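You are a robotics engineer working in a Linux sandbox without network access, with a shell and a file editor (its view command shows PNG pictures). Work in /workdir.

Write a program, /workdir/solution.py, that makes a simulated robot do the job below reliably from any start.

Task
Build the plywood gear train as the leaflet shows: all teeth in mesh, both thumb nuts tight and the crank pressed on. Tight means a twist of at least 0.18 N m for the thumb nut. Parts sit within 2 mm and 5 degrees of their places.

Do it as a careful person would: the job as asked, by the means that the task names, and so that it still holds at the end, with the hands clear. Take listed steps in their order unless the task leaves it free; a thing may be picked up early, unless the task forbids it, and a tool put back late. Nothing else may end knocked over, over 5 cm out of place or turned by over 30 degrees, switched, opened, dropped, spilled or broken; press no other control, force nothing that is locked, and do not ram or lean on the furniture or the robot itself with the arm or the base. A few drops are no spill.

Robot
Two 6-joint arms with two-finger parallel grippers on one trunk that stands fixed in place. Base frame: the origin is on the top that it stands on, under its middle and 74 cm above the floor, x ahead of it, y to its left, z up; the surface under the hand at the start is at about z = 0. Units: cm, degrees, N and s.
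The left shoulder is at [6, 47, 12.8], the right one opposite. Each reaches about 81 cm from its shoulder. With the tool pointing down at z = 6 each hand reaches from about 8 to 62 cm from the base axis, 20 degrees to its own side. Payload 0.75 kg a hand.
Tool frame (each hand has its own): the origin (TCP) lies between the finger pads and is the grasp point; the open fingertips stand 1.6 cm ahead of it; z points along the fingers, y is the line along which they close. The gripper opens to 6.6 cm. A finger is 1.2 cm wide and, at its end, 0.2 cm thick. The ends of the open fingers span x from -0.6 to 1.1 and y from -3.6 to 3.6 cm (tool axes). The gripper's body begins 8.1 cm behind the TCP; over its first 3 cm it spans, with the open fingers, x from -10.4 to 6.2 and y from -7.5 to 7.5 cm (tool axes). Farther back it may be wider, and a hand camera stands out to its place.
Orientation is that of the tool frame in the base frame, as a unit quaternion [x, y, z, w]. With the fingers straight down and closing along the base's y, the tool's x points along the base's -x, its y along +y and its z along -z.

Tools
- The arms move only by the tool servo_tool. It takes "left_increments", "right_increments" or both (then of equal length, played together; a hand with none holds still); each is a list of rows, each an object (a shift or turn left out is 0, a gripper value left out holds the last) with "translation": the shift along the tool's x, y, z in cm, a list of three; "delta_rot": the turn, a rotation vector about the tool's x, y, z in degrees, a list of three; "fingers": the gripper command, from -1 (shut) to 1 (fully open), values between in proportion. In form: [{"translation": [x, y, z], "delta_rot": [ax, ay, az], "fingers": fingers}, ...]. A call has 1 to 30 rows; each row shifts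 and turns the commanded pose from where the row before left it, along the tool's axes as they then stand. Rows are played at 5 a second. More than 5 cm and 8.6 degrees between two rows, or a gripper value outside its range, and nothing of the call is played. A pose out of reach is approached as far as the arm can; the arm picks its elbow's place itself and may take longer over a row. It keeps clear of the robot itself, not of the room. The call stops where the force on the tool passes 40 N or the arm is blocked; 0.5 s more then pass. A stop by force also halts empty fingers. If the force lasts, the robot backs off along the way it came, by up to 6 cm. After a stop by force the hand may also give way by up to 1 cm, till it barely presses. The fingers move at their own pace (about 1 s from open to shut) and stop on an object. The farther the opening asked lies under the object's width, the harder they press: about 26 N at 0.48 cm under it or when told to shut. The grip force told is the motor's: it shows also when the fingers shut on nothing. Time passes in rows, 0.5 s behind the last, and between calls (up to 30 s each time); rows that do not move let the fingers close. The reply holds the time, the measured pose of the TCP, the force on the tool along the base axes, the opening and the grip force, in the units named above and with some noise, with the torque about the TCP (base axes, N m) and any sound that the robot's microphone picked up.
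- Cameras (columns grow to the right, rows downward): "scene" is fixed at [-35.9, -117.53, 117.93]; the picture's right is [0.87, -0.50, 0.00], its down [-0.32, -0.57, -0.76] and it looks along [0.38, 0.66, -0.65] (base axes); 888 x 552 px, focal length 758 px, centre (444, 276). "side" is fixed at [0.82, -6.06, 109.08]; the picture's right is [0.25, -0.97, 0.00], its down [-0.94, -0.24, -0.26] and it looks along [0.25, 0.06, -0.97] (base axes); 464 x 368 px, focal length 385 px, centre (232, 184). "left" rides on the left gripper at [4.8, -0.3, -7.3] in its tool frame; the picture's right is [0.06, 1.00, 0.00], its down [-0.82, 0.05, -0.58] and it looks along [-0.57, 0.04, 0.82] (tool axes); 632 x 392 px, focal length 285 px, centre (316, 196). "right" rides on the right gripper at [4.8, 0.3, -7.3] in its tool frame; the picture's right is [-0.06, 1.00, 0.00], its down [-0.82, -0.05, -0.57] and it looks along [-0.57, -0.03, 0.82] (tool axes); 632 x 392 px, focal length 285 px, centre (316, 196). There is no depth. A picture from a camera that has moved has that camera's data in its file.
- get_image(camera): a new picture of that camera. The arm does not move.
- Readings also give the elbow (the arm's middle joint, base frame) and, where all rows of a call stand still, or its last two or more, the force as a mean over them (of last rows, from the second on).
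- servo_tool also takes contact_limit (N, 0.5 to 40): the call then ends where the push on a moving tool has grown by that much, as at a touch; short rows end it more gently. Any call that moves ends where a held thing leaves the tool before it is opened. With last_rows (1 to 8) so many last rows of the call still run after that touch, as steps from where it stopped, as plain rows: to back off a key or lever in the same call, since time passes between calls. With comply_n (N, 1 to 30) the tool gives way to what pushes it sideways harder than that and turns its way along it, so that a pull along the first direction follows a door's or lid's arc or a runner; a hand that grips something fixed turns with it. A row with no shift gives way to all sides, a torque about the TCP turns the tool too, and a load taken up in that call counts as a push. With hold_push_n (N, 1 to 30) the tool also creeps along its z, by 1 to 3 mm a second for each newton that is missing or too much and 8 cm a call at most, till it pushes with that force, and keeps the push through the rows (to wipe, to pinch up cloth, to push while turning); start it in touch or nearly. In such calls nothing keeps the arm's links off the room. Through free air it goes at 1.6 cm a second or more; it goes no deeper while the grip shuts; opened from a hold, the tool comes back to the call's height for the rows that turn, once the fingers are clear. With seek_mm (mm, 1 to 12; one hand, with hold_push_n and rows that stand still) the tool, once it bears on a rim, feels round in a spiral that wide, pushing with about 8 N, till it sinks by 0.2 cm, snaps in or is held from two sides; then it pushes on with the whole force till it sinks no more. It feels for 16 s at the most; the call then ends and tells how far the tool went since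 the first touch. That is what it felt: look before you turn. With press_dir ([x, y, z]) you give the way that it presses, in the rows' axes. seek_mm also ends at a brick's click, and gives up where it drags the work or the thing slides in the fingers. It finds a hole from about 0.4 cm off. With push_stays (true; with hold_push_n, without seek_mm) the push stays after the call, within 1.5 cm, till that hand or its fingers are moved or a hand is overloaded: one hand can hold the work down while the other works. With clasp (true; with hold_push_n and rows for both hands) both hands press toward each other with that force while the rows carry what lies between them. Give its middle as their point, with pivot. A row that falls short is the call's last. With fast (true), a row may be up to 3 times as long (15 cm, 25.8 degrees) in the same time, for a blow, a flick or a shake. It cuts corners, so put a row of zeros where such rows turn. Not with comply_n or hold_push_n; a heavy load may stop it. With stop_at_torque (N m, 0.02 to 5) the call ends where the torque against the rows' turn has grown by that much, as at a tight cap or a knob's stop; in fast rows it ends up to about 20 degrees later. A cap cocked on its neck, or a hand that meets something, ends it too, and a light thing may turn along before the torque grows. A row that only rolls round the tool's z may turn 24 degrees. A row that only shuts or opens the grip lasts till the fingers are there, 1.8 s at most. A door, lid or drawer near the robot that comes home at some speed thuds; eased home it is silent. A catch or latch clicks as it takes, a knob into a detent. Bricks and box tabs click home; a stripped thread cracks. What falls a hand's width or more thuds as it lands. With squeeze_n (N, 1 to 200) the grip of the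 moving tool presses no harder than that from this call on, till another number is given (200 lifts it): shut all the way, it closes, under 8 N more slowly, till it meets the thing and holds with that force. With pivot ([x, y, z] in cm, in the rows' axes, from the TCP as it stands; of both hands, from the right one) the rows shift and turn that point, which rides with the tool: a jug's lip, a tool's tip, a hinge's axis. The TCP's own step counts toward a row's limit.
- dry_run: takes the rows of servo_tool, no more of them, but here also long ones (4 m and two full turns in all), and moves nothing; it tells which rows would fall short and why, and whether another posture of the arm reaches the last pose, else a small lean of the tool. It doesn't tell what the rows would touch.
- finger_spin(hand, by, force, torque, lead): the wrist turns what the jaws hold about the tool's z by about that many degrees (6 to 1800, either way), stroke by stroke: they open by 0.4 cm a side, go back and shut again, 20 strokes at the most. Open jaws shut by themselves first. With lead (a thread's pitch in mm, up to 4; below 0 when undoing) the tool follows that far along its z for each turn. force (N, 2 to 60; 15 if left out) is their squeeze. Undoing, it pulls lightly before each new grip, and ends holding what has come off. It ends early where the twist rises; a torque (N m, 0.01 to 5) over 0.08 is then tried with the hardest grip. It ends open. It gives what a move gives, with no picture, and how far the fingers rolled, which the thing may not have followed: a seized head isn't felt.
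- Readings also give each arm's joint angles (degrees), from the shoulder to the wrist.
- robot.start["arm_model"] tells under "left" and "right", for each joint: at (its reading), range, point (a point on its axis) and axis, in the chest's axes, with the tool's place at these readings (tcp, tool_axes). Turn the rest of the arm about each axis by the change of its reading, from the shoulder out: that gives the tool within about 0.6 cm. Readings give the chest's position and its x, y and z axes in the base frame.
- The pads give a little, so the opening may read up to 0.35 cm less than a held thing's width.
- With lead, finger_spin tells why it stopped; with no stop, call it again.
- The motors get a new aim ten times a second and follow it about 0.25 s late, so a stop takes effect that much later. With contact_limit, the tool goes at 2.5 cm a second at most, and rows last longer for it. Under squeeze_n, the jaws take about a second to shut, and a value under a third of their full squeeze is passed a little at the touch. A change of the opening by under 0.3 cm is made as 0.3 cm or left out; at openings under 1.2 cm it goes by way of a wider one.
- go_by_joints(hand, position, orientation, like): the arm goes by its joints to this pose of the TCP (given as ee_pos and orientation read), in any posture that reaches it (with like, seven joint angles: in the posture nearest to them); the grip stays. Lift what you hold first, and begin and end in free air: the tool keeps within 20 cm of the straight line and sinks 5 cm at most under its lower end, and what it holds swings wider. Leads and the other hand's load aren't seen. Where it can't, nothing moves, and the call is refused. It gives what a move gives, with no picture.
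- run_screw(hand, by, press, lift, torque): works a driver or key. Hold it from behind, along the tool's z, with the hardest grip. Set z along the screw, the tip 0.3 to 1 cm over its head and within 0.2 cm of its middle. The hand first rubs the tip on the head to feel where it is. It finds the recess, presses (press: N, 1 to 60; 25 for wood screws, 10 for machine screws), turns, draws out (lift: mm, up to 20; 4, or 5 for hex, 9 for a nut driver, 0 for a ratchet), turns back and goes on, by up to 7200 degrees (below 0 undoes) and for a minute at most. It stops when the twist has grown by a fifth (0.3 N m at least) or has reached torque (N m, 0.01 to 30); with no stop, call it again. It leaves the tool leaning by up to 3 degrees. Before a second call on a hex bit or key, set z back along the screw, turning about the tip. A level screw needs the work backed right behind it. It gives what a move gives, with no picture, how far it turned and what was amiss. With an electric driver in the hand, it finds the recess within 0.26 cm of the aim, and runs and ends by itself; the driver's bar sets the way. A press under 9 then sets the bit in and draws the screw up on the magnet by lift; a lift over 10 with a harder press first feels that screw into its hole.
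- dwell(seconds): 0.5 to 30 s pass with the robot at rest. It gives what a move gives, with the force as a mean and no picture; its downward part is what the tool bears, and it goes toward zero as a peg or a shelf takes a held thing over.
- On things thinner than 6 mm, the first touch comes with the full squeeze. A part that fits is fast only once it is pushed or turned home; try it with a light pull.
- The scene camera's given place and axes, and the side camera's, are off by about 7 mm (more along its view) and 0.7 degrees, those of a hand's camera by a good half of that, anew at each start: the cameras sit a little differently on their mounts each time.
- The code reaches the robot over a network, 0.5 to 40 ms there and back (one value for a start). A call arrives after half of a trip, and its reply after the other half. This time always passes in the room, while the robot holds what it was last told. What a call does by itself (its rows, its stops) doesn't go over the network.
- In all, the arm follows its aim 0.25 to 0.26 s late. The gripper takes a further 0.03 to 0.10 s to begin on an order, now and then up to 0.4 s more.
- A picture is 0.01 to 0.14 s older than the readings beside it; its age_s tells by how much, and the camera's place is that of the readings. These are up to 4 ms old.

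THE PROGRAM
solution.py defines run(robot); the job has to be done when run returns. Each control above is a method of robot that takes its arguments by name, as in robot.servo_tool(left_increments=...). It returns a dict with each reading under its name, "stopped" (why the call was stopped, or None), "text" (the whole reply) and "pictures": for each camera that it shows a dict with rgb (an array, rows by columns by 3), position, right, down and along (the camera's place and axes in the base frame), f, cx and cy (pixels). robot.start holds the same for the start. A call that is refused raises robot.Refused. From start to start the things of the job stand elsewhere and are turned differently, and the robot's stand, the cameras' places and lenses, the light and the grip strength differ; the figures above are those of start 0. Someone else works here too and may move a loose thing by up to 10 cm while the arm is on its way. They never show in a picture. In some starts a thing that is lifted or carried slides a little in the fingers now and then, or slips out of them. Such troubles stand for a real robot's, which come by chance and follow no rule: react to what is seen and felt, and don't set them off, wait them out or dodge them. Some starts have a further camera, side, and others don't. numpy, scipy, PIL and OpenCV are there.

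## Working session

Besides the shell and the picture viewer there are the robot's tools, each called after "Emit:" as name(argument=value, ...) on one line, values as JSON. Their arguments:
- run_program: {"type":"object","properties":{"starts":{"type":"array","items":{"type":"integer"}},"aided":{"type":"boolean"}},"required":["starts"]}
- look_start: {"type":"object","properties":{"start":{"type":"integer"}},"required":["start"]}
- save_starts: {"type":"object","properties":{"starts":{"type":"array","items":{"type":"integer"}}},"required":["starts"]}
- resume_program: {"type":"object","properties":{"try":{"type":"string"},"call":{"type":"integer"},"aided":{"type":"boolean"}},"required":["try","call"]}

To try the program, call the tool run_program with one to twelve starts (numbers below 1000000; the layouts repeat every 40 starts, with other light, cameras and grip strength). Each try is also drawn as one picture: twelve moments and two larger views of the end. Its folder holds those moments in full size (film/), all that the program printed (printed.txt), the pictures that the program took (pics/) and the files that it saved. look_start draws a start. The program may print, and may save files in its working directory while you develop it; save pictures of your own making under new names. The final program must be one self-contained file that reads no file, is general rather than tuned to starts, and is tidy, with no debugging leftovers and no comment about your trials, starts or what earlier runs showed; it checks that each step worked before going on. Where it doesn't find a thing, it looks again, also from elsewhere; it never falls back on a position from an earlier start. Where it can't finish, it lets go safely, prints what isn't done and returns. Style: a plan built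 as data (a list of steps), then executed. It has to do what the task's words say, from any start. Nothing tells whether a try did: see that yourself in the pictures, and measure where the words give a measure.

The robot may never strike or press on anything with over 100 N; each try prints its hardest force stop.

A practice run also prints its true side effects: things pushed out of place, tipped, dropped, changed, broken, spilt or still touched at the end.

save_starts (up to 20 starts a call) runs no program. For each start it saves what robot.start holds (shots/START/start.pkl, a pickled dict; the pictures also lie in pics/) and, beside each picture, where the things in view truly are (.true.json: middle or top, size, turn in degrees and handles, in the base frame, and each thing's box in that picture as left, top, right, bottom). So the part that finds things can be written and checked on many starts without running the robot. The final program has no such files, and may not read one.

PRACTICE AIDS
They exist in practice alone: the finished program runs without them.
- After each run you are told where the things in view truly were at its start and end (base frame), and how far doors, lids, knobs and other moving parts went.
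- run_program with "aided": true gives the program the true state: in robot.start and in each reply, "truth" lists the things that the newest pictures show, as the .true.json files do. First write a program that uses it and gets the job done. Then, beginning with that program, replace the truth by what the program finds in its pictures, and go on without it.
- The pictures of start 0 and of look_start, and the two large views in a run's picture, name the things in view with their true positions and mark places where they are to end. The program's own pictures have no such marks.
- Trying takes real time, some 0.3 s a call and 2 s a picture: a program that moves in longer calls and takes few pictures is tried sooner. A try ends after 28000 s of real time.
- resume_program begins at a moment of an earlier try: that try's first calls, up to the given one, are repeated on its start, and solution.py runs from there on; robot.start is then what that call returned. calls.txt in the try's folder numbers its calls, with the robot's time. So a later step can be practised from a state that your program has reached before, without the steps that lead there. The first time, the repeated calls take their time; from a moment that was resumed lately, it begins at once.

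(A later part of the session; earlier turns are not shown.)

```bash
cd /workdir; cat src/p5_ways.py
```

```text
from p4_bench import *

# ---------------------------------------------------------------- choosing grips and ways

TRAVEL = 9.3       # height that the hand and its load keep on their way
BACK_OFF = 6.0     # from so far behind its grip the hand looks at a part
TABLE = [block((-100, 200), (-200, 200), (-50, -0.1))]
TILTS = (0, 10, 20, 30, 40, 47, -12, -22, -30)
LEANS = {1: 0, 0: 19, -1: 100}  # by a part's stance: how far from upright it may be let go to come down better


def clearance(poses, points, obstacles):
    """For each pose of the tool, the least room between points that ride with it and the obstacles, up to 9 cm."""
    cloud = np.vstack([carry(pose, points) for pose in poses])
    low, high, room = cloud.min(0), cloud.max(0), np.full(len(cloud), 9.0)
    for solid, pose in obstacles:
        if np.maximum(low - pose[:3, 3], pose[:3, 3] - high)[:2].max() < solid.radius + 9:
            room = np.minimum(room, solid.room(carry(inv(pose), cloud)))
    return room.reshape(len(poses), -1).min(1)


def raised(tool, points):
    """The tool's pose at the height for travelling."""
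    return shifted(tool, Z * max(0.0, TRAVEL - carry(tool, points)[:, 2].min()))


def backed(tool, distance):
    return tool @ frame((0, 0, -distance))


def grips(part, pinch, tilt):
    """Poses of the tool that hold a part as it lies."""
    level = replace(part, pose=inv(part.lean) @ part.pose)
    place, (low, high) = carry(level.pose, pinch.at), pinch.heights
    base = part.lean @ frame((*place[:2], level.floor), turn(Z, heading(level.pose[:3, 0 if pinch.stance else 2])))
    low = low if part.floor > 0.85 else max(low, 0.12)
    depth, (cosine, sine, _) = min(0.65, (high - low) / 2), np.abs(radial(np.radians(tilt)))
    pad = np.array([pinch.across, 0, FINGERTIP[2] - depth])
    point = Z * (low + depth * cosine + 0.49 * sine)
    return [base @ frame(point - attitude(yaw, tilt) @ pad, attitude(yaw, tilt)) for yaw in pinch.yaws]


def cheapest(arm, tools, opening, obstacles, load=(), approach=(0,), margin=1.0, floor=0.0):
    """The cost of the easiest of some poses of the tool, and its number; the cost is infinite if none will do."""
    hand, costs = hand_points(opening), np.full(len(tools), np.inf)
    points = np.vstack([hand, *load])
    for k, tool in enumerate(tools):
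        posture = Posture(arm.shoulder, tool)
        if posture.possible(margin) and all(Posture(arm.shoulder, raised(backed(tool, back), points)).possible(margin)
                                            for back in {0, approach[-1]}):
            failures = sum(np.exp(-length(np.divide(apart(tool, other), (3, 40))) ** 2) for other in arm.shunned)
            costs[k] = ((posture.roll / 110) ** 2 + (posture.twist / 50) ** 2 + angle_between(tool[:3, 2], -Z) / 20
                        + max(0, posture.span - 52) / 5 + apart(tool, arm.reading)[1] / 150 + 3 * failures)
    chosen = np.flatnonzero(np.isfinite(costs))
    if len(chosen):
        poses = [backed(tools[k], back) for k in chosen for back in approach]
        room = clearance(poses, hand, obstacles + placed(TABLE, frame(floor * Z)) + BODY_ROOM)
        room = room.reshape(len(chosen), -1).min(1)
        costs[chosen] += np.where(room < 0.6 * margin - 0.3, np.inf, 6 * np.maximum(0, 1.2 - room))
    return costs.min(), int(costs.argmin())


@dataclass
class Transfer:
    """How one arm brings a part to one of some goals."""
    arm: Arm
    part: Part
    pinch: Pinch
    tilt: float = 0.0
    cost: float = 0.0
    hold: np.ndarray = None
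    goals: list = None
    goal: np.ndarray = None  # the easiest of them

    def grip(self, obstacles, margin=0.0):
        """The cost of the best grip on the part where it now lies, and that grip."""
        tools, floor = grips(self.part, self.pinch, self.tilt), min(self.part.floor, 0)
        cost, k = cheapest(self.arm, tools, self.pinch.opening, obstacles, (), (0, 3, BACK_OFF), margin, floor)
        return cost + self.pinch.cost, tools[k]


def transfers(arms, part, obstacles, tilts, margin=1.0):
    """The ways to take a part, the easiest first."""
    options = []
    for arm, pinch, tilt in product(arms, part.pinches, tilts):
        cost, tool = Transfer(arm, part, pinch, tilt).grip(obstacles, margin)
        if np.isfinite(cost):
            options.append(Transfer(arm, part, pinch, tilt, cost, part.hold_in(tool, pinch)))
    return sorted(options, key=lambda option: option.cost)


def best_transfer(options, goals, obstacles):
    """The easiest of the ways to take a part that also gets it to a goal, or None."""
    best = None
    for option in options:
        if best and option.cost > best.cost:
            break
        tools, load = [goal @ inv(option.hold) for goal in goals], carry(option.hold, option.part.kind.points)
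        cost, k = cheapest(option.arm, tools, option.pinch.opening, obstacles, [load])
        if option.cost + cost < (best.cost if best else np.inf):
            best = replace(option, cost=option.cost + cost, goals=goals, goal=goals[k])
    return best


def steep(options):
    """Of the ways to take a part, those from which the hand can turn it as far as it is to be righted."""
    return [option for option in options if angle_between(option.hold[:3, 2], -Z) < LEANS[option.pinch.stance] + 51]


def poses_at(spot, kind, attitudes, step):
    """Poses in which a part touches the table at a spot, facing this way or that."""
    return [frame(spot - Z * (kind.points @ axes[2]).min(), turn(Z, spin) @ axes)
            for spin in range(0, 360, step) for axes in attitudes]


def righted_poses(part, spot):
    """Poses in which a part may be let go at a spot to stand, or, if it is upside down, to stay on its side."""
    lean = LEANS[stance(part.pose)]
    return poses_at(spot, part.kind, [turn(X, angle) for angle in {-lean, lean}], 15)


def lying_poses(part, spot):
    """Poses in which a part lies at a spot as it lies now."""
    return poses_at(spot, part.kind, [levelled(part.pose)[:3, :3]], 30)


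def free_spots(part, goal, arms, obstacles):
    """Free places on the table, those first that suit the arm nearest to the part and the one nearest to its goal."""
    spots = np.array([(x, y, 0) for x in range(8, 58, 3) for y in range(-42, 43, 3)], float)
    room = clearance(list(map(frame, spots)), [0.1 * Z], obstacles) - part.kind.radius
    users = [min(arms, key=lambda arm: length(arm.shoulder - pose[:3, 3])) for pose in (part.pose, goal)]
    costs = np.linalg.norm(spots - goal[:3, 3], axis=1) / 8 - (0 if part.upright else room / 2)
    for arm in users:
        costs += np.maximum(0, np.abs(np.linalg.norm(spots - arm.shoulder, axis=1) - 40) - 8) ** 2 / 8
    return [spots[k] for k in np.argsort(costs) if room[k] > 2.5]


def plan_transfer(arms, part, goals, tilts, obstacles):
    """The next transfer of a part: to a goal, or to a free spot from which it gets there more easily. Or None."""
    def onward(pose, allowed):
        moved = Part(part.kind, levelled(pose))
        return transfers(arms, replace(moved, pose=shifted(moved.pose, -Z * moved.floor)), obstacles, allowed)

    def righting(spot):
        """Transfers that leave the part standing at a spot, each with the cost of the whole way."""
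        poses, found = righted_poses(part, spot), []
        for targets in [[pose] for pose in poses] if part.kind.period == 360 else [poses]:
            first = best_transfer(steep(options), targets, obstacles)
            second = first and best_transfer(onward(first.goal, tilts), goals, obstacles)
            if second or first and not part.upright:
                found.append((first.cost + (second.cost if second else 10), first))
        return found

    def relaying(spot):
        """Likewise, transfers that lay a fallen part where it can be righted."""
        found = []
        for pose in lying_poses(part, spot):
            first = best_transfer(options, [pose], obstacles)
            second = first and steep(onward(pose, (40, -30)))
            if second:
                found.append((first.cost + 2 * second[0].cost, first))
        return found

    options = transfers(arms, part, obstacles, TILTS) or transfers(arms, part, obstacles, TILTS, 0.2)
    direct = best_transfer([option for option in options if part.upright and option.tilt in tilts], goals, obstacles)
    if direct and (direct.cost < 5 or part.kind.name == "bridge"):
        return direct
    spots = free_spots(part, goals[0], arms, obstacles)
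    plans = [(direct.cost - 4, direct)] if direct else []
    plans += sum(islice(filter(None, map(righting, spots[:60] if part.upright else spots[:160:2])), 4), [])
    if not plans and not part.upright:
        plans = sum(islice(filter(None, map(relaying, spots[:120:3])), 5), [])
    return min(plans, key=lambda plan: plan[0])[1] if plans else None


def way_to(arm, goal, obstacles):
    """Poses that lead a hand and its load to a goal: up, across, and down."""
    points = np.vstack([hand_points(FULL_OPENING)] + ([carry(arm.hold, arm.held.kind.points)] if arm.held else []))
    tall = [(solid, pose) for solid, pose in obstacles + BODY_ROOM if solid.span[1] > 8]
    ends = [raised(pose, points) for pose in (arm.pose, goal)]
    enough, ways = min(2.5, clearance(ends, points, tall).min() - 0.2), []
    for pull, lift in ((0, 0), (0, 4), (6, 0), (6, 5), (12, 5), (-6, 5), (12, 12), (18, 8)):
        vias = [arm.from_polar(arm.polar(end) + (0, -pull, lift, 0, 0, 0)) for end in ends] if pull or lift else []
        way = [ends[0], *vias, ends[1]]
        poses = [pose for start, end in zip(way, way[1:]) for pose in arm.route(start, end)]
        room = min(clearance(poses, points, tall).min(), enough)
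        room -= 3 * (not all(Posture(arm.shoulder, pose).possible(0.3) for pose in poses[2:-2]))
        room -= max(0, TRAVEL - 0.8 - min(carry(pose, points)[:, 2].min() for pose in poses))
        ways.append((room, way))
        if room >= enough:
            break
    way = [arm.pose] + max(ways, key=lambda item: item[0])[1] + [goal]
    return [pose for before, pose in zip(way, way[1:-1]) if max(apart(before, pose)) > 0.3] + [goal]
```

```bash
cd /workdir; cat src/p3_arm.py
```

```text
from p2_kit import *

# ---------------------------------------------------------------- the arms

UPPER_ARM, FOREARM, HAND = 30.59, 30.0, 20.0
WORTH_REVERSING = np.radians([0.2, 0.2, 0.25, 0, 0, 0.2])  # least motion for which a joint is turned back
BEARING = 9  # an upward force beyond what the joints' friction feigns
FINGERTIP = np.array([0.28, 0, 1.62])
FINGER_EDGES = (((0.77, 0.22, 1.62), (1.35, 1.39, -1.2), (1, 1, 1), 12),
                ((-0.2, -0.01, 1.62), (-1.75, 0.42, -2.7), (0, -1, 0), 16),
                ((0.77, 0, 1.62), (-0.2, -0.01, 1.62), (0, -1, 0), 6))
FINGER_HULLS = ([(0.77, 0, 1.62), (0.77, 0.22, 1.62), (-0.2, 0, 1.62), (2.0, 2.7, -4.3), (-2.6, 0.65, -5),
                 (-2, 6, -4.3), (2.0, 0.5, -4.3)],
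                [(2.9, 0.5, -4.6), (2.9, 3.2, -4.6), (-2.6, 0.65, -5), (-2, 9, -5)])
# The robot's trunk and shoulders, and the room round them that the arms keep clear of by themselves.
FIXTURES, BODY_ROOM = ([(rod(*size, None), frame((x, y, 0))) for x, y, *size in posts] for posts in (
    [(0, 0, 4.6, 0, 8), (0, 0, 3, 0, 90), (6, 47, 10, 0, 2), (6, -47, 10, 0, 2), (6, 47, 6, 0, 14), (6, -47, 6, 0, 14)],
    [(0, 0, 5.9, 0, 7), (0, 0, 4.6, 12, 18), (6, 47, 9.6, 3, 12), (6, -47, 9.6, 3, 12)]))


def on_fingers(points, opening):
    """Points given from one pad's plane, for each of the two fingers."""
    return [(np.array(points, float) + (0, opening / 2, 0)) * (1, side, 1) for side in (1, -1)]


def hand_points(opening):
    """Points on the outside of the hand, with room to spare round its body."""
    finger = [(0.28 + x * (0.5 + 0.33 * back), y * (0.25 + 0.45 * back), 1.62 - back)
              for back in (0, 0.8, 1.7, 2.7, 3.8, 5, 6.3) for x in (-1, 0, 1) for y in (0, 1)]
    rail = [(x, y, -7.2) for x in (-3.5, 0, 3.5) for y in np.linspace(-8, 8, 9)]
    housings = [(x, y, z) for x in (-11, -8.5, -6, 5, 6.8) for y in (-3.5, -1.2, 1.2, 3.5) for z in (-7.4, -11.5)]
    wrist = [(x, y, z) for x in (-4, 4) for y in (-4, 4) for z in (-16, -21)]
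    return np.vstack([*on_fingers(finger, opening), rail, housings, wrist])


def camera_pose(picture):
    axes = np.array([picture["right"], picture["down"], picture["along"]]).T
    return frame(picture["position"], Rotation.from_matrix(axes).as_matrix())


class Posture:
    """How an arm stands, elbow up, to hold its tool at a pose."""

    def __init__(self, shoulder, pose):
        tip, pointing = pose[:3, 3], pose[:3, 2]
        wrist = tip - HAND * pointing
        line = wrist - shoulder
        self.span, self.radius, self.bearing = length(line), length(line[:2]), heading(line)
        side = unit(cross(Z, line))
        cosine = (UPPER_ARM ** 2 + self.span ** 2 - FOREARM ** 2) / (2 * UPPER_ARM * self.span)
        elbow = shoulder + UPPER_ARM * rot(-side * np.arccos(min(cosine, 0.999))) @ unit(line)
        forearm = unit(wrist - elbow)
        hinge = unit(cross(forearm, pointing))
        axes = np.array([Z, side, side, forearm, hinge, pointing])
        pivots = np.array([shoulder, shoulder, elbow, wrist, wrist, wrist])
        self.jacobian = np.vstack([cross(axes, tip - pivots).T, axes.T])
        self.wrist_axes = np.array([cross(hinge, pointing), hinge, pointing]).T
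        self.bend, self.twist = angle_between(forearm, pointing), angle_between(hinge, side)
        self.roll = heading(self.wrist_axes.T @ pose[:3, 0])
        # By so much friction holds each joint behind its aim; at the shoulder it grows with the load.
        self.play = np.radians([0.26, 0.14 + 0.012 * self.radius, 0.42, 0.08, 0.08, 0.22])

    def joint_motion(self, pose, start):
        return np.linalg.solve(self.jacobian, difference(pose, start))

    def possible(self, margin=1.0):
        """Whether the arm can stand so. A plan keeps a margin that is not needed when it is carried out."""
        lengths = self.span - 16, 59.2 - self.span, self.radius - 9
        angles = self.bend - 18, 124 - self.bend, 76 - self.twist, 162 - abs(self.roll), 155 - abs(self.bearing)
        return min(lengths) > 0.8 * margin and min(angles) > 5 * margin


class Misreading:
    """Learns how far a hand truly lies from its reading: a Gaussian process over what its camera has told."""

    FIXED = np.r_[[0.4] * 3, np.radians([3] * 3), [0.4] * 3, np.radians([1, 0.7, 2, 2])]
    LOCAL = np.r_[[0.16] * 3, np.radians([0.45] * 3)]
    NOISE = np.r_[[0.02] * 3, np.radians([0.08, 0.08, 0.3])]

    def __init__(self, shoulder):
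        self.shoulder, self.samples = shoulder, []

    def describe(self, pose):
        """What errors fixed in the wrist, the room and the joints do at a pose, and where it lies among others."""
        posture, basis = Posture(self.shoulder, pose), np.zeros((6, 13))
        basis[:3, :3] = basis[3:, 3:6] = posture.wrist_axes
        basis[:3, 6:9], basis[:, 9] = np.eye(3), np.r_[cross(Z, pose[:3, 3] - 30 * X), Z]
        basis[:, 10:12], basis[3:, 12] = posture.jacobian[:, (0, 3)], posture.jacobian[3:, 3]
        return basis * self.FIXED, np.r_[pose[:3, 3] / 25, pose[:3, 2] / 0.6, posture.roll / 200]

    def kernel(self, some, others):
        (bases, spots), (other_bases, other_spots) = (map(np.array, zip(*items)) for items in (some, others))
        near = np.exp(-0.5 * np.sum((spots[:, None] - other_spots) ** 2, 2))
        return np.vstack(bases) @ np.vstack(other_bases).T + np.kron(near, np.diag(self.LOCAL ** 2))

    def learn(self, reading, true, covariance):
        noise = 2 * covariance + np.diag(self.NOISE ** 2)
        self.samples = self.samples[-60:] + [(self.describe(reading), difference(true, reading), noise)]
        self.known, errors, noises = zip(*self.samples)
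        spread = self.kernel(self.known, self.known) + block_diag(*noises)
        self.weights = np.linalg.solve(spread, np.concatenate(errors))

    def at(self, pose):
        return self.kernel([self.describe(pose)], self.known) @ self.weights if self.samples else np.zeros(6)


class Arm:
    """One arm with its hand and camera. Poses are true ones unless they are called readings."""

    def __init__(self, robot, side):
        self.robot, self.side, self.sign = robot, side, 1 if side == "left" else -1
        self.shoulder = np.array([6, 47 * self.sign, 12.8])
        self.misreading = Misreading(self.shoulder)
        self.heard = ""
        self.note(robot.start)
        self.aim, self.aim_known = self.reading, False  # what the motors were last told
        self.mount = inv(self.reading) @ camera_pose(robot.start["pictures"][side])
        self.white = np.ones(3)
        self.held, self.hold = None, None  # the part in the hand, and its pose in the tool's frame
        self.shunned = []                  # grips that have failed

    def note(self, reply):
        side = self.side
        self.reading = frame(reply[side + "_ee_pos"], Rotation.from_quat(reply[side + "_orientation"]).as_matrix())
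        self.opening, self.force = reply[side + "_width"], np.array(reply[side + "_contact_force"])
        self.torque = -np.dot(reply[side + "_moment"], self.reading[:3, 2])
        self.heard += reply.get("heard", "")
        self.fell_short = "out of reach" in reply["text"]
        return reply

    @property
    def pose(self):
        return self.true_pose(self.reading)

    @property
    def posture(self):
        return Posture(self.shoulder, self.reading)

    @property
    def leaning(self):
        return angle_between(self.pose[:3, 2], -Z) > 6

    def upright_at(self, point):
        """The pose in which the hand, rolled as it is, points straight down at a point."""
        return frame(point, attitude(heading(-self.pose[:3, 0])))

    def true_pose(self, reading):
        return nudged(reading, self.misreading.at(reading))

    def reading_for(self, pose):
        return nudged(pose, -self.misreading.at(nudged(pose, -self.misreading.at(pose))))

    def polar(self, pose):
        """A pose as bearing and distance from the shoulder, height, lean and roll."""
        offset = pose[:3, 3] - self.shoulder
        axes = turn(Z, -heading(offset)) @ pose[:3, :3] @ DOWN
        lean = unit(cross(Z, axes[:, 2])) * np.radians(angle_between(Z, axes[:, 2]))
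        roll = heading(rot(-lean) @ axes[:, 0])
        roll -= 360 * round((roll + Posture(self.shoulder, pose).roll) / 360)  # the way round that the wrist takes
        return np.r_[heading(offset), length(offset[:2]), offset[2], lean[:2], roll]

    def from_polar(self, values):
        bearing, distance, height, lean_x, lean_y, roll = values
        facing = turn(Z, bearing)
        axes = facing @ rot((lean_x, lean_y, 0)) @ turn(Z, roll) @ DOWN
        return frame(self.shoulder + facing @ (distance, 0, height), axes)

    def route(self, start, goal, step=3.6):
        """The poses on the way from start to goal, swinging about the shoulder, a row apart."""
        a, b = self.polar(start), self.polar(goal)
        change = np.abs(b - a)
        way = length([np.radians(change[0]) * max(a[1], b[1]), change[1], change[2]])
        turning = length([abs(b[0] + b[5] - a[0] - a[5]), np.degrees(length(change[3:5]))])
        count = int(max(way / step, turning / 6.6, change[0] / 6.6)) + 1
        return [self.from_polar(values) for values in np.linspace(a, b, count + 1)[1:]]

    def play(self, rows, **options):
        """Plays rows. Returns why they were stopped, if they were."""
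        reply = self.note(self.robot.servo_tool(**{self.side + "_increments": rows}, **options))
        if reply["stopped"] or "hold_push_n" in options or self.fell_short:
            self.aim, self.aim_known = self.reading, False
        return reply["stopped"] or ""

    def lead(self, aims, step, opening=None):
        """Takes the motors' aim through poses, in rows of at most so many cm."""
        rows = []
        for aim in aims:
            change = difference(aim, self.aim)
            count = int(max(length(change[:3]) / step, np.degrees(length(change[3:])) / min(2.5 * step, 8))) + 1
            for _ in range(count):
                before, self.aim = self.aim, nudged(self.aim, change / count)
                row = inv(before) @ self.aim
                rows.append({"translation": row[:3, 3].tolist(), "delta_rot": np.degrees(rotvec(row[:3, :3])).tolist()})
        if opening is not None:
            rows[0].update(finger_row(opening))
        for first in range(0, len(rows), 30):
            stopped = self.play(rows[first:first + 30])
            if stopped:
                raise Trouble(f"the {self.side} arm was stopped: {stopped}")
            if self.fell_short and max(np.divide(apart(self.reading, aims[-1]), (2, 8))) > 1:
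                raise Trouble(f"the {self.side} arm cannot get where it is to go")

    def move(self, *poses, step=3.6, opening=None):
        """Goes through poses and comes to rest at the last, aiming ahead by what friction holds the joints back."""
        readings, aims = [self.reading], []
        for pose in poses:
            readings += self.route(readings[-1], self.reading_for(pose), step)
        lag = self.posture.joint_motion(self.aim, self.reading)
        for last, reading in zip(readings, readings[1:]):
            posture = Posture(self.shoulder, reading)
            motion = posture.joint_motion(reading, last)
            lag = np.clip(np.where(np.abs(motion) > 0.001, np.sign(motion), lag), -posture.play, posture.play)
            aims.append(nudged(reading, posture.jacobian @ lag))
        self.lead(aims + aims[-1:] * int(step > 1.2), 4.8, opening)
        if apart(readings[0], readings[-1])[0] > (8 if self.aim_known else 1.8):
            self.aim, self.aim_known = nudged(self.reading, posture.jacobian @ (0.8 * lag)), True

    def shift(self, vector, step=1.0):
        self.move(shifted(self.pose, vector), step=step)

    def rise_to(self, height):
        if self.pose[2, 3] < height - 0.2:
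            self.shift(Z * (height - self.pose[2, 3]))

    def roll(self, degrees, per_row=23.0, **options):
        """Turns the last joint alone. Returns why it was stopped, if it was."""
        count, self.aim = int(abs(degrees) / per_row) + 1, spun(self.aim, degrees)
        return self.play([{"delta_rot": [0, 0, degrees / count]}] * count, **options)

    def push(self, newtons, rocking=0, **options):
        """Presses straight down, rocking about the vertical by so many degrees either way."""
        down, ways = -self.pose[2, :3], [0, 0] + [1] * 5 + [-1] * 10 + [1] * 5 + [0] * 3 if rocking else [0] * 10
        rows = [{"delta_rot": (rocking / 5 * way * down).tolist()} for way in ways]
        self.play(rows, hold_push_n=newtons, press_dir=down.tolist(), **options)

    def touch_down(self):
        """Sinks till the hand or its load meets something."""
        self.play([{"translation": (-0.5 * self.pose[2, :3]).tolist()}] * 30, contact_limit=10)

    def inch(self, pose, point):
        """A small step that brings a point of the tool to where a pose would put it.

        The big joints have much play. Where one would have to turn back by little, the wrist does its part."""
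        posture, goal = self.posture, self.reading_for(pose)
        motion, lag = (posture.joint_motion(other, self.reading) for other in (goal, self.aim))
        used = (motion * lag > 0.4 * np.abs(motion) * posture.play) | (np.abs(motion) >= WORTH_REVERSING)
        effect = posture.jacobian.copy()
        effect[:3] += cross(effect[3:].T, self.reading[:3, :3] @ point).T
        effect *= np.array([[30], [30], [6], [90], [90], [150]])
        motion, wanted = np.zeros(6), effect @ motion
        motion[used] = 0.9 * np.linalg.lstsq(effect[:, used], wanted, rcond=None)[0]
        way, most = np.sign(motion) * (np.abs(motion) > 0.0005), posture.play + np.radians(0.5)
        lag = np.clip(np.where(way, way * np.maximum(way * lag, posture.play), lag), -most, most)
        self.lead([nudged(self.reading, posture.jacobian @ joints) for joints in (lag, lag + motion)], 1.5)

    def dip(self, depth):
        """Lowers the hand by the shoulder alone: it swerves when several joints set off at once."""
        effect, play = self.posture.jacobian[:, 1], self.posture.play[1]
        self.lead([self.reading, nudged(self.reading, effect * (play - depth / effect[2]))], 0.4)

    def error(self, pose, points, upward):
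        """How far points that ride with the tool lie from where a pose would put them, with a weight for height."""
        return np.linalg.norm((carry(pose, points) - carry(self.pose, points)) * (1, 1, upward), axis=1).max()

    def settle(self, pose, points, near, upward=0.3):
        """Corrects the free hand's pose till the points lie near their places, asking less with each try.

        Fingertips that are felt to bear on something stay higher. Returns how far off the points stay."""
        if max(np.divide(apart(pose, self.pose), (1.2, 5))) > 1:
            self.move(pose, step=0.6)
        for allowed in near * np.linspace(1, 2.5, 7):
            if self.force[2] > BEARING:
                pose = shifted(pose, Z * (np.clip((self.pose - pose)[2, 3], 0, 0.15) + 0.08))
            LOG('  settle', round(self.error(pose, points, upward), 3), difference(self.pose, pose) * [1, 1, 1, 57, 57, 57])  # DEV
            if self.error(pose, points, upward) < allowed:
                break
            before, posture = self.reading, self.posture
            self.inch(pose, np.mean(points, axis=0))
            # A joint that has just followed its aim trails it by its play.
            motion, lag = posture.joint_motion(self.reading, before), posture.joint_motion(self.aim, self.reading)
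            followed = (np.abs(motion) > 0.0015) & (motion * (motion + lag) > 0)
            self.aim = nudged(self.reading, posture.jacobian @ np.where(followed, np.sign(motion) * posture.play, lag))
        return self.error(pose, points, upward)

    def relax(self):
        """Takes the motors' aim to where the hand is, so that it neither presses nor creeps."""
        self.lead([self.reading], 0.5)

    def set_fingers(self, opening):
        self.play([finger_row(opening)])

    def photograph(self):
        picture = self.robot.get_image(camera=self.side)["pictures"][self.side]
        return Shot(picture, self.reading, self.opening)

    def view_of(self, shot):
        tool = self.true_pose(shot.reading)
        view = View(shot.picture, self.white, tool @ self.mount)
        for hull in FINGER_HULLS:
            for points in on_fingers(hull, shot.opening):
                view.cover(carry(tool, points))
        return view

    def refit_hold(self, shot):
        """Sees how the part lies in the hand, also after it has slid. Returns whether it is there."""
        view, body = self.view_of(shot).seen_from(self.mount), self.held.kind.body
        fit = fit_body(view, body, self.hold, [0.3, 0.08, 0.25, 1, 3, 3], (16, 8, 4, 3))
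        if fit.support < 0.7:
            slides = [frame(FINGERTIP + (x, 0, z), turn(Y, tilt)) @ frame(-FINGERTIP)
                      for x, z, tilt in product((-0.4, 0, 0.4), (0, 0.5), (-12, 0, 12))]
            fits = [fit_body(view, body, slide @ self.hold, [0.3, 0.08, 0.3, 1, 6, 4], (12, 6, 3)) for slide in slides]
            fit = max(fit, *fits, key=lambda other: other.support + 0.08 * (other is fit))
        DEBUG("hold", view, fit, None)  # DEV
        LOG('  hold', fit.count, round(fit.support, 2), difference(fit.pose, self.hold) * [1, 1, 1, 57, 57, 57])  # DEV
        if fit.support > 0.5:
            self.hold = fit.pose
        return fit.support > 0.5

    def calibrate(self, shots):
        """Takes the camera's white from the table top, and its place on the hand from the fingers' edges."""
        table = np.array([[(x, y, 0) for x in range(8, 50)] for y in range(-40, 40)], float)
        greys = []
        for view in map(self.view_of, shots):
            pixels = view.pixels(table)
            greys.append(view.colours(pixels)[view.shows(pixels)])
        self.white = self.white * np.median(np.vstack(greys), axis=0)
        at_camera, fits = frame(self.mount[:3, 3]), []
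        for shot in shots:
            lines = [(start, end, np.multiply(out, (1, side, 1)), count) for *ends, out, count in FINGER_EDGES
                     for (start, end), side in zip(on_fingers(ends, shot.opening), (1, -1))]
            view, model = View(shot.picture, self.white, self.mount), [([Lines(lines, "black")], inv(at_camera), False)]
            fits.append(Fit(view, model, at_camera, [0.5, 0.5, 0.5, 0.25, 0.25, 0.25], (40, 22, 10, 4, 3)))
        best = max(fit.support for fit in fits)
        if best < 0.6:
            raise Trouble(f"the {self.side} camera does not show its fingers")
        step = np.median([difference(fit.pose, at_camera) for fit in fits if fit.support > best - 0.1], axis=0)
        self.mount = at_camera @ inv(nudged(at_camera, step)) @ self.mount


@dataclass
class Shot:
    picture: dict
    reading: np.ndarray
    opening: float


def finger_row(opening):
    return {"fingers": float(np.clip(2 * opening / FULL_OPENING - 1, -1, 1))}
```

```bash
cd /workdir; cat src/p6_job.py
```

```text
from p5_ways import *

# ---------------------------------------------------------------- the job


@dataclass
class Step:
    """Something to do with a part on a peg. Its seat is the height of its underside above the plate."""
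    action: str
    part: str
    peg: str
    seat: float = 0.0
    tilts: tuple = (0, 10, 20, -12)  # of the hand that mounts it
    spin: float = None               # the way it faces on the plate, if that is given
    mesh: tuple = None               # its teeth, the gear that they engage, and that gear's teeth
    threaded: bool = False

    def __str__(self):
        return f"{self.action} the {self.part} on the {self.peg}"


PLAN = [
    Step("mount", "short spacer", "middle axle"),
    Step("mount", "tall spacer", "right axle"),
    Step("mount", "yellow gear", "left axle"),
    Step("mount", "blue gear", "front axle", mesh=(14, "yellow gear", 20)),
    Step("mount", "green gear", "middle axle", 1.1, mesh=(20, "yellow gear", 10)),
    Step("mount", "red gear", "right axle", 2.2, mesh=(18, "green gear", 10)),
    Step("mount", "pillar", "left stud"),
    Step("mount", "pillar", "right stud"),
    Step("mount", "bridge", "studs", 4.1, tilts=(0, 10, 20, 30), spin=0),
    Step("mount", "thumb nut", "left stud", 4.7, tilts=(0,), threaded=True),
    Step("tighten", "thumb nut", "left stud", 4.7),
    Step("mount", "thumb nut", "right stud", 4.7, tilts=(0,), threaded=True),
    Step("tighten", "thumb nut", "right stud", 4.7),
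    Step("mount", "crank", "shaft", 3.05, tilts=(0, 10), spin=-90),
    Step("press", "crank", "shaft", 3.05, spin=-90),
    Step("straighten", "crank", "shaft", 3.05, spin=-90),
]

# Where the left hand looks from, as x, y, yaw and tilt; the right hand mirrors it.
LOOKOUTS = [(28, 48, -85, 0), (29, 35, -85, 0), (28, 22, -80, 0), (24, 9, -80, 0), (12, 24, 0, -12)]
MORE_LOOKOUTS = [(44, 42, 0, 8), (44, 22, 0, 8), (32, 16, 0, 0), (20, 12, 0, 0), (14, 6, -80, 0), (4, 22, -70, 0),
                 (4, 30, -80, -12), (24, 40, 0, -12), (32, 54, 0, -12), (24, 34, 80, -12)]
PARKING = (28, 47, 0, 0)
SEATED, TIGHT = 0.08, 0.21  # twists of a nut in N m, beyond the wrist's friction
SWING = 150                 # the wrist rolls so far to either side in a stroke
PITCH = 0.1                 # of the studs' thread


class Job:
    def __init__(self, robot):
        self.robot, self.bench = robot, Bench()
        self.arms = [Arm(robot, side) for side in ("left", "right")]
        self.out = list(self.arms)  # the arms that are not parked
        self.begun = None           # the last step whose part has been brought to its peg

    # ------------------------------------------------------------ getting about

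    def station(self, arm, stop, height):
        x, y, yaw, tilt = stop
        return frame((x, y * arm.sign, height), attitude(yaw * arm.sign, tilt))

    def park(self, arm):
        arm.move(*way_to(arm, self.station(arm, PARKING, 22), self.bench.obstacles()))
        self.out.remove(arm)

    def travel(self, arm, goal, **options):
        for other in [other for other in self.out if other is not arm]:
            self.park(other)
        self.out = [arm]
        arm.move(*way_to(arm, goal, self.bench.obstacles()), **options)

    def look(self, arm):
        """The view from where a hand stands. The hand learns from it where it is and how it holds its part."""
        shot = arm.photograph()
        if arm.held and not arm.refit_hold(shot):
            raise Trouble(f"the {arm.held.kind.name} is not in the hand as it should be")
        return self.bench.locate(arm, shot)

    # ------------------------------------------------------------ finding things

    def tour(self, arm, stops):
        for stop in stops:
            self.travel(arm, self.station(arm, stop, 26), opening=FULL_OPENING)
            yield arm.photograph()

    def survey(self):
        bench, shots = self.bench, {}
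        for arm in self.arms[::-1]:
            shots[arm] = list(self.tour(arm, LOOKOUTS))
            arm.calibrate(shots[arm])
        bench.find_plate(shots)
        if bench.plate is None:
            for arm in self.arms:
                shots[arm] += self.tour(arm, MORE_LOOKOUTS[2:5])
            bench.find_plate(shots)
        if bench.plate is None:
            raise Trouble("the plate was not found")
        views = [bench.locate(arm, shot) for arm in self.arms for shot in shots[arm]]
        bench.find_leaflet(views)
        for view in views:
            bench.register(view)
        self.search(MORE_LOOKOUTS)
        LOG('survey', bench.plate[:2, 3], [(p.kind.name, p.pose[:3, 3].round(1).tolist(), round(float(p.trust), 2)) for p in bench.loose])  # DEV

    def search(self, stops):
        """Looks from one place after another for as long as a part is missing."""
        for arm in sorted(self.arms, key=lambda arm: arm not in self.out):
            for stop in stops:
                if not self.bench.missing():
                    return
                LOG('search', [k.name for k in self.bench.missing()])  # DEV
                self.travel(arm, self.station(arm, stop, 26), opening=FULL_OPENING)
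                self.bench.register(self.look(arm))

    def circle(self, arm, place, offset):
        """Takes a hand to an offset from a place on one side after another, the easiest first."""
        tools = [frame(place[:3, 3] * (1, 1, 0) + turn(Z, yaw) @ offset, attitude(yaw, tilt))
                 for yaw in range(0, 360, 30) for tilt in (-6, 12)]
        while tools:
            cost, k = cheapest(arm, tools, FULL_OPENING, self.bench.obstacles())
            if not np.isfinite(cost):
                return
            self.travel(arm, tools[k], opening=FULL_OPENING)
            yield
            tools = [tool for tool in tools if apart(tool, tools[k])[1] > 80]

    def look_round(self, arm, place):
        """Looks for what is missing, first from several sides about a place."""
        for part in self.bench.noted:
            part.trust = min(part.trust, 0.3 + 0.1 * part.trust)
        for _ in self.circle(arm, place, (-7, 0, 21)):
            self.bench.register(self.look(arm))
            if not self.bench.missing():
                return
        self.search(LOOKOUTS + MORE_LOOKOUTS)

    # ------------------------------------------------------------ taking and setting down

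    def check_on(self, arm, part, tool):
        """Looks where exactly a part lies that a hand is about to take with some pose of its tool."""
        if not self.bench.refit(self.look(arm), part):
            self.bench.forget(part)
            arm.shunned.append(tool)
            raise Trouble(f"the {part.kind.name} is no longer where it was")

    def take(self, transfer):
        """Takes a part up. Returns False if it turns out to lie so that a new plan is needed."""
        arm, part, bench = transfer.arm, transfer.part, self.bench
        pinch, planned = transfer.pinch, replace(part)
        _, tool = transfer.grip(bench.obstacles(part))
        self.travel(arm, backed(tool, BACK_OFF), opening=pinch.opening)
        self.check_on(arm, part, tool)
        cost, tool = transfer.grip(bench.obstacles(part))
        if not np.isfinite(cost) or not part.lies_like(planned):
            return False
        arm.move(backed(tool, 4), tool, step=1.5)
        self.check_on(arm, part, tool)
        if not part.lies_like(planned):
            arm.move(backed(tool, BACK_OFF), step=2)
            return False
        tool = min(grips(part, pinch, transfer.tilt), key=lambda grip: apart(grip, tool)[1])
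        if arm.settle(tool, [FINGERTIP], 0.12, upward=0.6) < 0.4:
            arm.set_fingers(0)
        LOG('  closed', arm.opening, pinch.width)  # DEV
        if abs(arm.opening - pinch.width + 0.15) > 0.5:
            arm.set_fingers(pinch.opening)
            arm.shunned.append(tool)
            raise Trouble(f"the hand did not get hold of the {part.kind.name}")
        arm.held, arm.hold = part, part.hold_in(arm.pose, pinch)
        bench.forget(part)
        bench.forget(planned)
        arm.shift(2 * Z)
        return True

    def let_go(self, arm):
        part = arm.held
        arm.set_fingers(min(arm.opening + 1.5, FULL_OPENING))
        part.pose, arm.held = arm.pose @ arm.hold, None
        return part

    def choose(self, arm, goals):
        """The goal to which a hand brings its part most easily."""
        cost, k = cheapest(arm, [goal @ inv(arm.hold) for goal in goals], min(arm.opening + 1.5, FULL_OPENING),
                           self.bench.obstacles(), [carry(arm.hold, arm.held.kind.points)], margin=0)
        if not np.isfinite(cost):
            raise Trouble(f"the {arm.side} hand cannot get there with the {arm.held.kind.name}")
        return goals[k]

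    def set_down(self, arm, goals):
        goal = self.choose(arm, goals)
        self.travel(arm, shifted(goal, 2.5 * Z) @ inv(arm.hold))
        shot = arm.photograph()
        arm.refit_hold(shot)
        self.bench.locate(arm, shot)
        arm.move(shifted(goal, -0.05 * Z) @ inv(arm.hold), step=0.8)
        part = self.let_go(arm)
        part.pose = levelled(part.pose)
        part.pose = shifted(part.pose, Z * (Part(part.kind, goal).floor - part.floor))
        self.bench.lay(part)
        arm.move(backed(arm.pose, BACK_OFF), step=2)

    # ------------------------------------------------------------ mounting

    def goals(self, step):
        """The poses in which a step's part may end."""
        seat = self.bench.plate @ frame((*PEGS[step.peg][:2], step.seat))
        if step.spin is not None:
            return [spun(seat, step.spin)]
        if not step.mesh:
            return [spun(seat, spin) for spin in range(0, 360, 12)]
        teeth, name, other_teeth = step.mesh
        other = inv(seat) @ next(part.pose for part in self.bench.mounted if part.kind.name == name)
        towards = heading(other[:3, 3])
        phase = (towards + 180 - heading(other[:3, 0])) * other_teeth / 360
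        return [spun(seat, towards + (k + phase - 0.5) * 360 / teeth) for k in range(teeth)]

    def aim(self, arm, step, height, slack=0.0):
        """The pose of the tool that holds its part at a height over the plate, in line with the nearest goal.

        Within slack of that line the part stays where it is."""
        held = arm.pose @ arm.hold
        goal = min(self.goals(step), key=lambda goal: apart(goal, held)[1])
        if not arm.held.kind.period:
            goal = spun(goal, heading(inv(goal)[:3, :3] @ held[:3, 0]))
        aside = (held - goal)[:3, 3] * (1, 1, 0)
        return shifted(goal, unit(aside) * min(length(aside), slack) + Z * (height - step.seat)) @ inv(arm.hold)

    def height(self, arm):
        """Of the held part's underside over the plate."""
        return (arm.pose @ arm.hold)[2, 3] - PLATE_TOP

    def sink(self, arm, step, height):
        """Inches the held part down past a height, as long as it follows. Returns whether it gets there."""
        for k in range(4):
            before = self.height(arm)
            if before < height:
                break
            slack = 0.12 * (before < PEGS[step.peg][2] - 0.3)
            arm.inch(self.aim(arm, step, max(height - 0.35, before - 0.75), slack), arm.hold[:3, 3])
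            LOG('  sink', round(self.height(arm) - height, 2), (arm.pose @ arm.hold)[:2, 3] - self.goals(step)[0][:2, 3], arm.force)  # DEV
            if k and self.height(arm) > before - 0.12:
                break
        return self.height(arm) < height

    def seen_level(self, arm):
        """Whether the held part is seen to be level, as it is when a peg is in its bore."""
        self.look(arm)
        LOG('  level', round(angle_between((arm.pose @ arm.hold)[:3, 2], Z), 1), round(self.height(arm), 2))  # DEV
        return angle_between((arm.pose @ arm.hold)[:3, 2], Z) < 6

    def thread(self, arm, step, feel):
        """Tries to get the held part onto its peg's tip, with feel also by feeling round. Returns whether it is on."""
        tip = PEGS[step.peg][2]
        entered = tip - (0.3 if step.threaded else 0.5)
        arm.move(self.aim(arm, step, tip + 0.7), step=0.6)
        self.look(arm)
        arm.settle(self.aim(arm, step, tip + 0.35), carry(arm.hold, arm.held.kind.points), 0.08)
        arm.dip(self.height(arm) - entered + 0.2)
        LOG('  sink', round(self.height(arm) - entered, 2), (arm.pose @ arm.hold)[:2, 3] - self.goals(step)[0][:2, 3], arm.force, 'dip')  # DEV
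        if not self.sink(arm, step, entered) and feel and self.seen_level(arm) and self.height(arm) > entered + 0.1:
            arm.push(6, seek_mm=3)
            LOG('  seek', round(self.height(arm) - tip, 2), (arm.pose @ arm.hold)[:2, 3] - self.goals(step)[0][:2, 3])  # DEV
        aside = length((arm.pose @ arm.hold - self.goals(step)[0])[:2, 3])
        return self.seen_level(arm) and self.height(arm) < entered + 0.1 and aside < 0.9

    def lower(self, arm, step):
        """Lowers the held part along its peg. Returns whether it gets to its seat.

        Teeth that land on teeth, and a second bore that lands on its stud, are rocked in about the bore that is on."""
        arm.move(self.aim(arm, step, step.seat + (1.0 if step.mesh else 0.4)), step=0.6)
        if step.mesh:
            self.look(arm)
            arm.settle(self.aim(arm, step, step.seat + 0.95, 0.12), carry(arm.hold, arm.held.kind.points), 0.1, 0.15)
        if self.sink(arm, step, step.seat + 0.2):
            return True
        if self.seen_level(arm) and self.height(arm) > step.seat + 0.2:
            bores = carry(arm.hold, arm.held.kind.bores)
            lowest = bores[carry(arm.pose, bores)[:, 2].argmin()]
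            arm.push(5, rocking=6 if step.mesh or len(bores) > 1 else 0, pivot=lowest.tolist())
            LOG('  pushed', round(self.height(arm) - step.seat, 2))  # DEV
        return self.seen_level(arm) and self.height(arm) < step.seat + 0.25

    def place(self, arm, step):
        """Brings the held part to its seat, a nut onto its thread. Returns whether it is then seen to sit there."""
        tip = PEGS[step.peg][2]
        for attempt in range(7):
            goal = self.choose(arm, self.goals(step))
            self.travel(arm, shifted(goal, Z * (tip + 2.2 - step.seat)) @ inv(arm.hold))
            self.begun, arm.heard = step, ""
            self.look(arm)
            if self.thread(arm, step, attempt and step.peg != "studs") and (step.threaded or self.lower(arm, step)):
                break
            LOG('RETRY', step)  # DEV
            arm.shift(Z * (tip + 1.5 - self.height(arm)), step=0.6)
        else:
            raise Trouble(f"the {step.part} does not go onto the {step.peg}")
        if step.threaded and not arm.leaning:
            arm.roll(SWING - arm.posture.roll, 12, stop_at_torque=SEATED)
        self.let_go(arm)
        arm.shift(Z * max(tip + 1 - step.seat, 3), step=1.5)
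        return self.accept(arm, step)

    def accept(self, arm, step):
        """Takes note of the part that was left on a step's peg. Returns whether it is seen to sit right."""
        bench, kind, seat = self.bench, KINDS[step.part], self.goals(step)[0]
        seen = bench.inspect(self.look(arm), kind, seat)
        if seen is None:
            raise Trouble(f"the {step.part} is not to be seen on the {step.peg}")
        askew = step.spin is not None and apart(levelled(seen), seat)[1] > 3.5
        if askew or seen[2, 3] - seat[2, 3] > (0.85 if step.threaded else 0.25):
            bench.lay(Part(kind, seen))
            return False
        bench.add_mounted(Part(kind, frame((seen if step.threaded else seat)[:3, 3], levelled(seen)[:3, :3])))
        return True

    def mount(self, step):
        """Brings a step's part to its seat or nearer to it. Returns whether the step is done."""
        bench, goals = self.bench, self.goals(step)
        parts = [part for part in bench.loose if part.kind.name == step.part]
        plans = (plan_transfer(self.arms, part, goals, step.tilts, bench.obstacles(part))
                 for part in sorted(parts, key=lambda part: -part.pose[1, 3]))
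        transfer = next(filter(None, plans), None)
        if transfer is None:
            for part in parts:
                bench.forget(part)
            raise Trouble(f"no way was found to bring the {step.part}" if parts else f"the {step.part} was not found")
        LOG('transfer', step.part, stance(transfer.part.pose), transfer.part.pose[:3, 3].round(1), transfer.arm.side, transfer.tilt, transfer.pinch.width, round(transfer.cost, 1), transfer.goals is goals)  # DEV
        if not self.take(transfer):
            return False
        if transfer.goals is goals:
            return self.place(transfer.arm, step)
        self.set_down(transfer.arm, transfer.goals)
        return False

    # ------------------------------------------------------------ fastening

    def mounted_for(self, step):
        """The part that is mounted on a step's peg."""
        return min((part for part in self.bench.mounted if part.kind.name == step.part),
                   key=lambda part: apart(part.pose, self.goals(step)[0])[0])

    def reach_over(self, step):
        """Brings a hand over the part that is mounted on a step's peg. Returns the arm and the part."""
        part = self.mounted_for(step)
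        options = [(arm, *Transfer(arm, part, pinch).grip(self.bench.obstacles(part)))
                   for arm, pinch in product(self.arms, part.pinches)]
        arm, _, tool = min(options, key=lambda option: option[1] + 3 * (option[0] not in self.out))
        if length((tool - arm.pose)[:2, 3]) > 1.5 or arm.leaning:
            self.travel(arm, backed(tool, 3), opening=part.kind.pinches[0].opening)
            self.look(arm)
        return arm, part

    def rise_and_check(self, arm, step, part):
        """Returns whether a part that a hand has worked on is seen to be down on its seat."""
        arm.shift(3 * Z)
        seat = frame(self.goals(step)[0][:3, 3], part.pose[:3, :3])
        seen = self.bench.inspect(self.look(arm), part.kind, seat)
        if seen is None:
            raise Trouble(f"the {step.part} is not to be seen on the {step.peg}")
        part.pose = levelled(seen)
        return seen[2, 3] - seat[2, 3] < 0.15

    def regrip(self, arm, nut, careful):
        """Rolls the open hand back and takes the nut anew. Returns the friction that was felt in the wrist."""
        middle = nut.pose[:3, 3] + Z * (FINGERTIP[2] + 0.5)
        arm.set_fingers(nut.kind.pinches[0].opening)
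        arm.rise_to(middle[2] + 1.6 * careful)
        arm.roll(-30 * round((SWING + arm.posture.roll) / 30))
        friction = abs(arm.torque)
        grip = arm.upright_at(middle)
        for from_above in (careful, True):
            if from_above:
                arm.rise_to(middle[2] + 1.6)
                self.look(arm)
                arm.settle(shifted(grip, 1.5 * Z), [FINGERTIP], 0.3)
            if arm.settle(grip, [FINGERTIP], 0.13, upward=0.9) < 0.35:
                break
        arm.set_fingers(0)
        arm.relax()
        return friction

    def twist(self, arm, friction):
        """Turns a nut that has met its seat on in small steps. Returns the twist that it has borne."""
        twists, width = [0.0, 0.0], arm.opening
        while len(twists) < 20 and max(twists[:-4], default=0) < 0.12 and arm.opening > width - 0.15:
            arm.roll(4, 2.5)
            twists.append(arm.torque - friction)
            LOG('   twist', round(arm.torque, 2), round(arm.posture.roll, 1), arm.opening)  # DEV
        return sorted(twists)[-2]

    def tighten(self, step):
        """Runs a nut down stroke by stroke and twists it. Returns whether it is felt and seen to be tight."""
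        (arm, nut), frictions, seated = self.reach_over(step), [], False
        for stroke in range(16):
            slipped = arm.opening < nut.kind.pinches[0].width - 0.3
            frictions.append(self.regrip(arm, nut, slipped or not stroke))
            if not seated:
                seated = "torque" in arm.roll(SWING - arm.posture.roll, 12, stop_at_torque=SEATED)
                LOG('  stroke', round(carry(arm.pose, FINGERTIP)[2] - 6.5, 2), round(arm.torque, 2), round(frictions[-1], 2), round(arm.posture.roll), arm.opening, self.robot.log[-1][2][arm.side + '_grip_force'], bool(seated))  # DEV
                nut.pose[2, 3] = max(PLATE_TOP + step.seat, nut.pose[2, 3] - PITCH * SWING / 180)
                continue
            twist = self.twist(arm, np.median(frictions))
            LOG('  twisted', round(twist, 2), np.median(frictions))  # DEV
            if twist > TIGHT:
                arm.set_fingers(nut.kind.pinches[0].opening)
                return self.rise_and_check(arm, step, nut)
            seated = twist > SEATED
        raise Trouble(f"the {step.part} does not come tight")

    def press(self, step):
        """Presses on the crank's hub with a fingertip either side of the shaft. Returns whether it is home."""
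        arm, crank = self.reach_over(step)
        on_hub = arm.upright_at(carry(crank.pose, Z * crank.kind.body[0].span[1])) @ frame(-FINGERTIP)
        arm.settle(shifted(on_hub, Z), [FINGERTIP], 0.3, upward=1)
        arm.set_fingers(1.55)
        self.look(arm)
        arm.settle(shifted(on_hub, 0.3 * Z), [FINGERTIP], 0.07)
        for _ in range(2):
            arm.inch(shifted(on_hub, -0.1 * Z), FINGERTIP)
        LOG('  on hub', carry(inv(crank.pose), carry(arm.pose, FINGERTIP)), arm.force, arm.opening)  # DEV
        for newtons in (15, 22, 30):
            arm.push(newtons)
            LOG('  press', newtons, carry(inv(crank.pose), carry(arm.pose, FINGERTIP)), arm.force, arm.opening, arm.heard)  # DEV
            if "snap" in arm.heard:
                break
        return self.rise_and_check(arm, step, crank) and "snap" in arm.heard

    def straighten(self, step):
        """Turns the crank by its hub to face as the leaflet shows. Returns whether it was last seen to face so."""
        askew = heading(inv(self.goals(step)[0])[:3, :3] @ self.mounted_for(step).pose[:3, 0])
        LOG('  askew', round(askew, 1))  # DEV
        if abs(askew) < 2.2:
            return True
        arm, crank = self.reach_over(step)
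        grip, opening = arm.upright_at(carry(crank.pose, Z * (FINGERTIP[2] + 0.5))), crank.pinches[0].opening
        arm.set_fingers(opening)
        arm.settle(shifted(grip, 1.5 * Z), [FINGERTIP], 0.3)
        arm.settle(grip, [FINGERTIP], 0.1, upward=0.6)
        arm.set_fingers(0)
        arm.relax()
        arm.roll(askew, 2.5)
        LOG('  turned', arm.opening, arm.torque, arm.force)  # DEV
        arm.set_fingers(opening)
        self.rise_and_check(arm, step, crank)
        return False

    # ------------------------------------------------------------ carrying out a step

    def free_hand(self):
        """The working hand comes up and puts what it still holds aside or, for want of room, back. Returns its arm."""
        arm = self.out[-1]
        arm.play([{}] * 3)
        if arm.opening < 0.8:
            arm.held = None
        if not arm.held:
            arm.set_fingers(min(arm.opening + 1, FULL_OPENING))
            arm.roll(np.clip(arm.posture.roll, -SWING, SWING) - arm.posture.roll)
            arm.move(backed(arm.pose, np.clip(TRAVEL - arm.pose[2, 3], 0, BACK_OFF)), step=1.5)
        arm.rise_to(TRAVEL + 3)
        if arm.held:
            part, obstacles = Part(arm.held.kind, arm.pose @ arm.hold), self.bench.obstacles()
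            spots = free_spots(part, part.pose, [arm], obstacles)
            self.set_down(arm, [pose for spot in spots[:6] for pose in lying_poses(part, spot)] or [arm.held.pose])
        return arm

    def recover(self, step):
        """Sees how things stand after trouble. Returns whether the step's part has ended on its seat after all."""
        arm, seat = self.free_hand(), self.goals(step)[0]
        place, nearer = arm.pose, min(self.arms, key=lambda other: length(other.shoulder - seat[:3, 3]))
        if step is self.begun:
            for _ in islice(self.circle(nearer, seat, (-1, 0, 12)), 2):
                with suppress(Trouble):
                    return self.accept(nearer, step)
        self.look_round(arm, place)
        return False

    def perform(self, step):
        troubles, upset = 0, False
        for _ in range(22):
            try:
                if self.recover(step) if upset else getattr(self, step.action)(step):
                    return
                upset = False
            except Trouble as trouble:
                LOG('TROUBLE', trouble)  # DEV
                troubles, upset = troubles + 1, True
                if troubles > 7:
                    raise
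        raise Trouble(f"the {step.part} does not stay in its place")

    def withdraw(self):
        """Frees and parks the hands."""
        with suppress(Exception):
            self.free_hand()
        for arm in list(self.out):
            with suppress(Trouble, self.robot.Refused):
                if arm.held:
                    arm.touch_down()
                    self.let_go(arm)
                self.park(arm)


def run(robot):
    job, to_do = Job(robot), list(PLAN)
    try:
        job.survey()
        while to_do:
            job.perform(to_do[0])
            to_do.pop(0)
    except Exception as trouble:
        LOG(__import__('traceback').format_exc())  # DEV
        print(f"Stopped, because {trouble}. Not done:", "; ".join(map(str, to_do)))
    job.withdraw()
```

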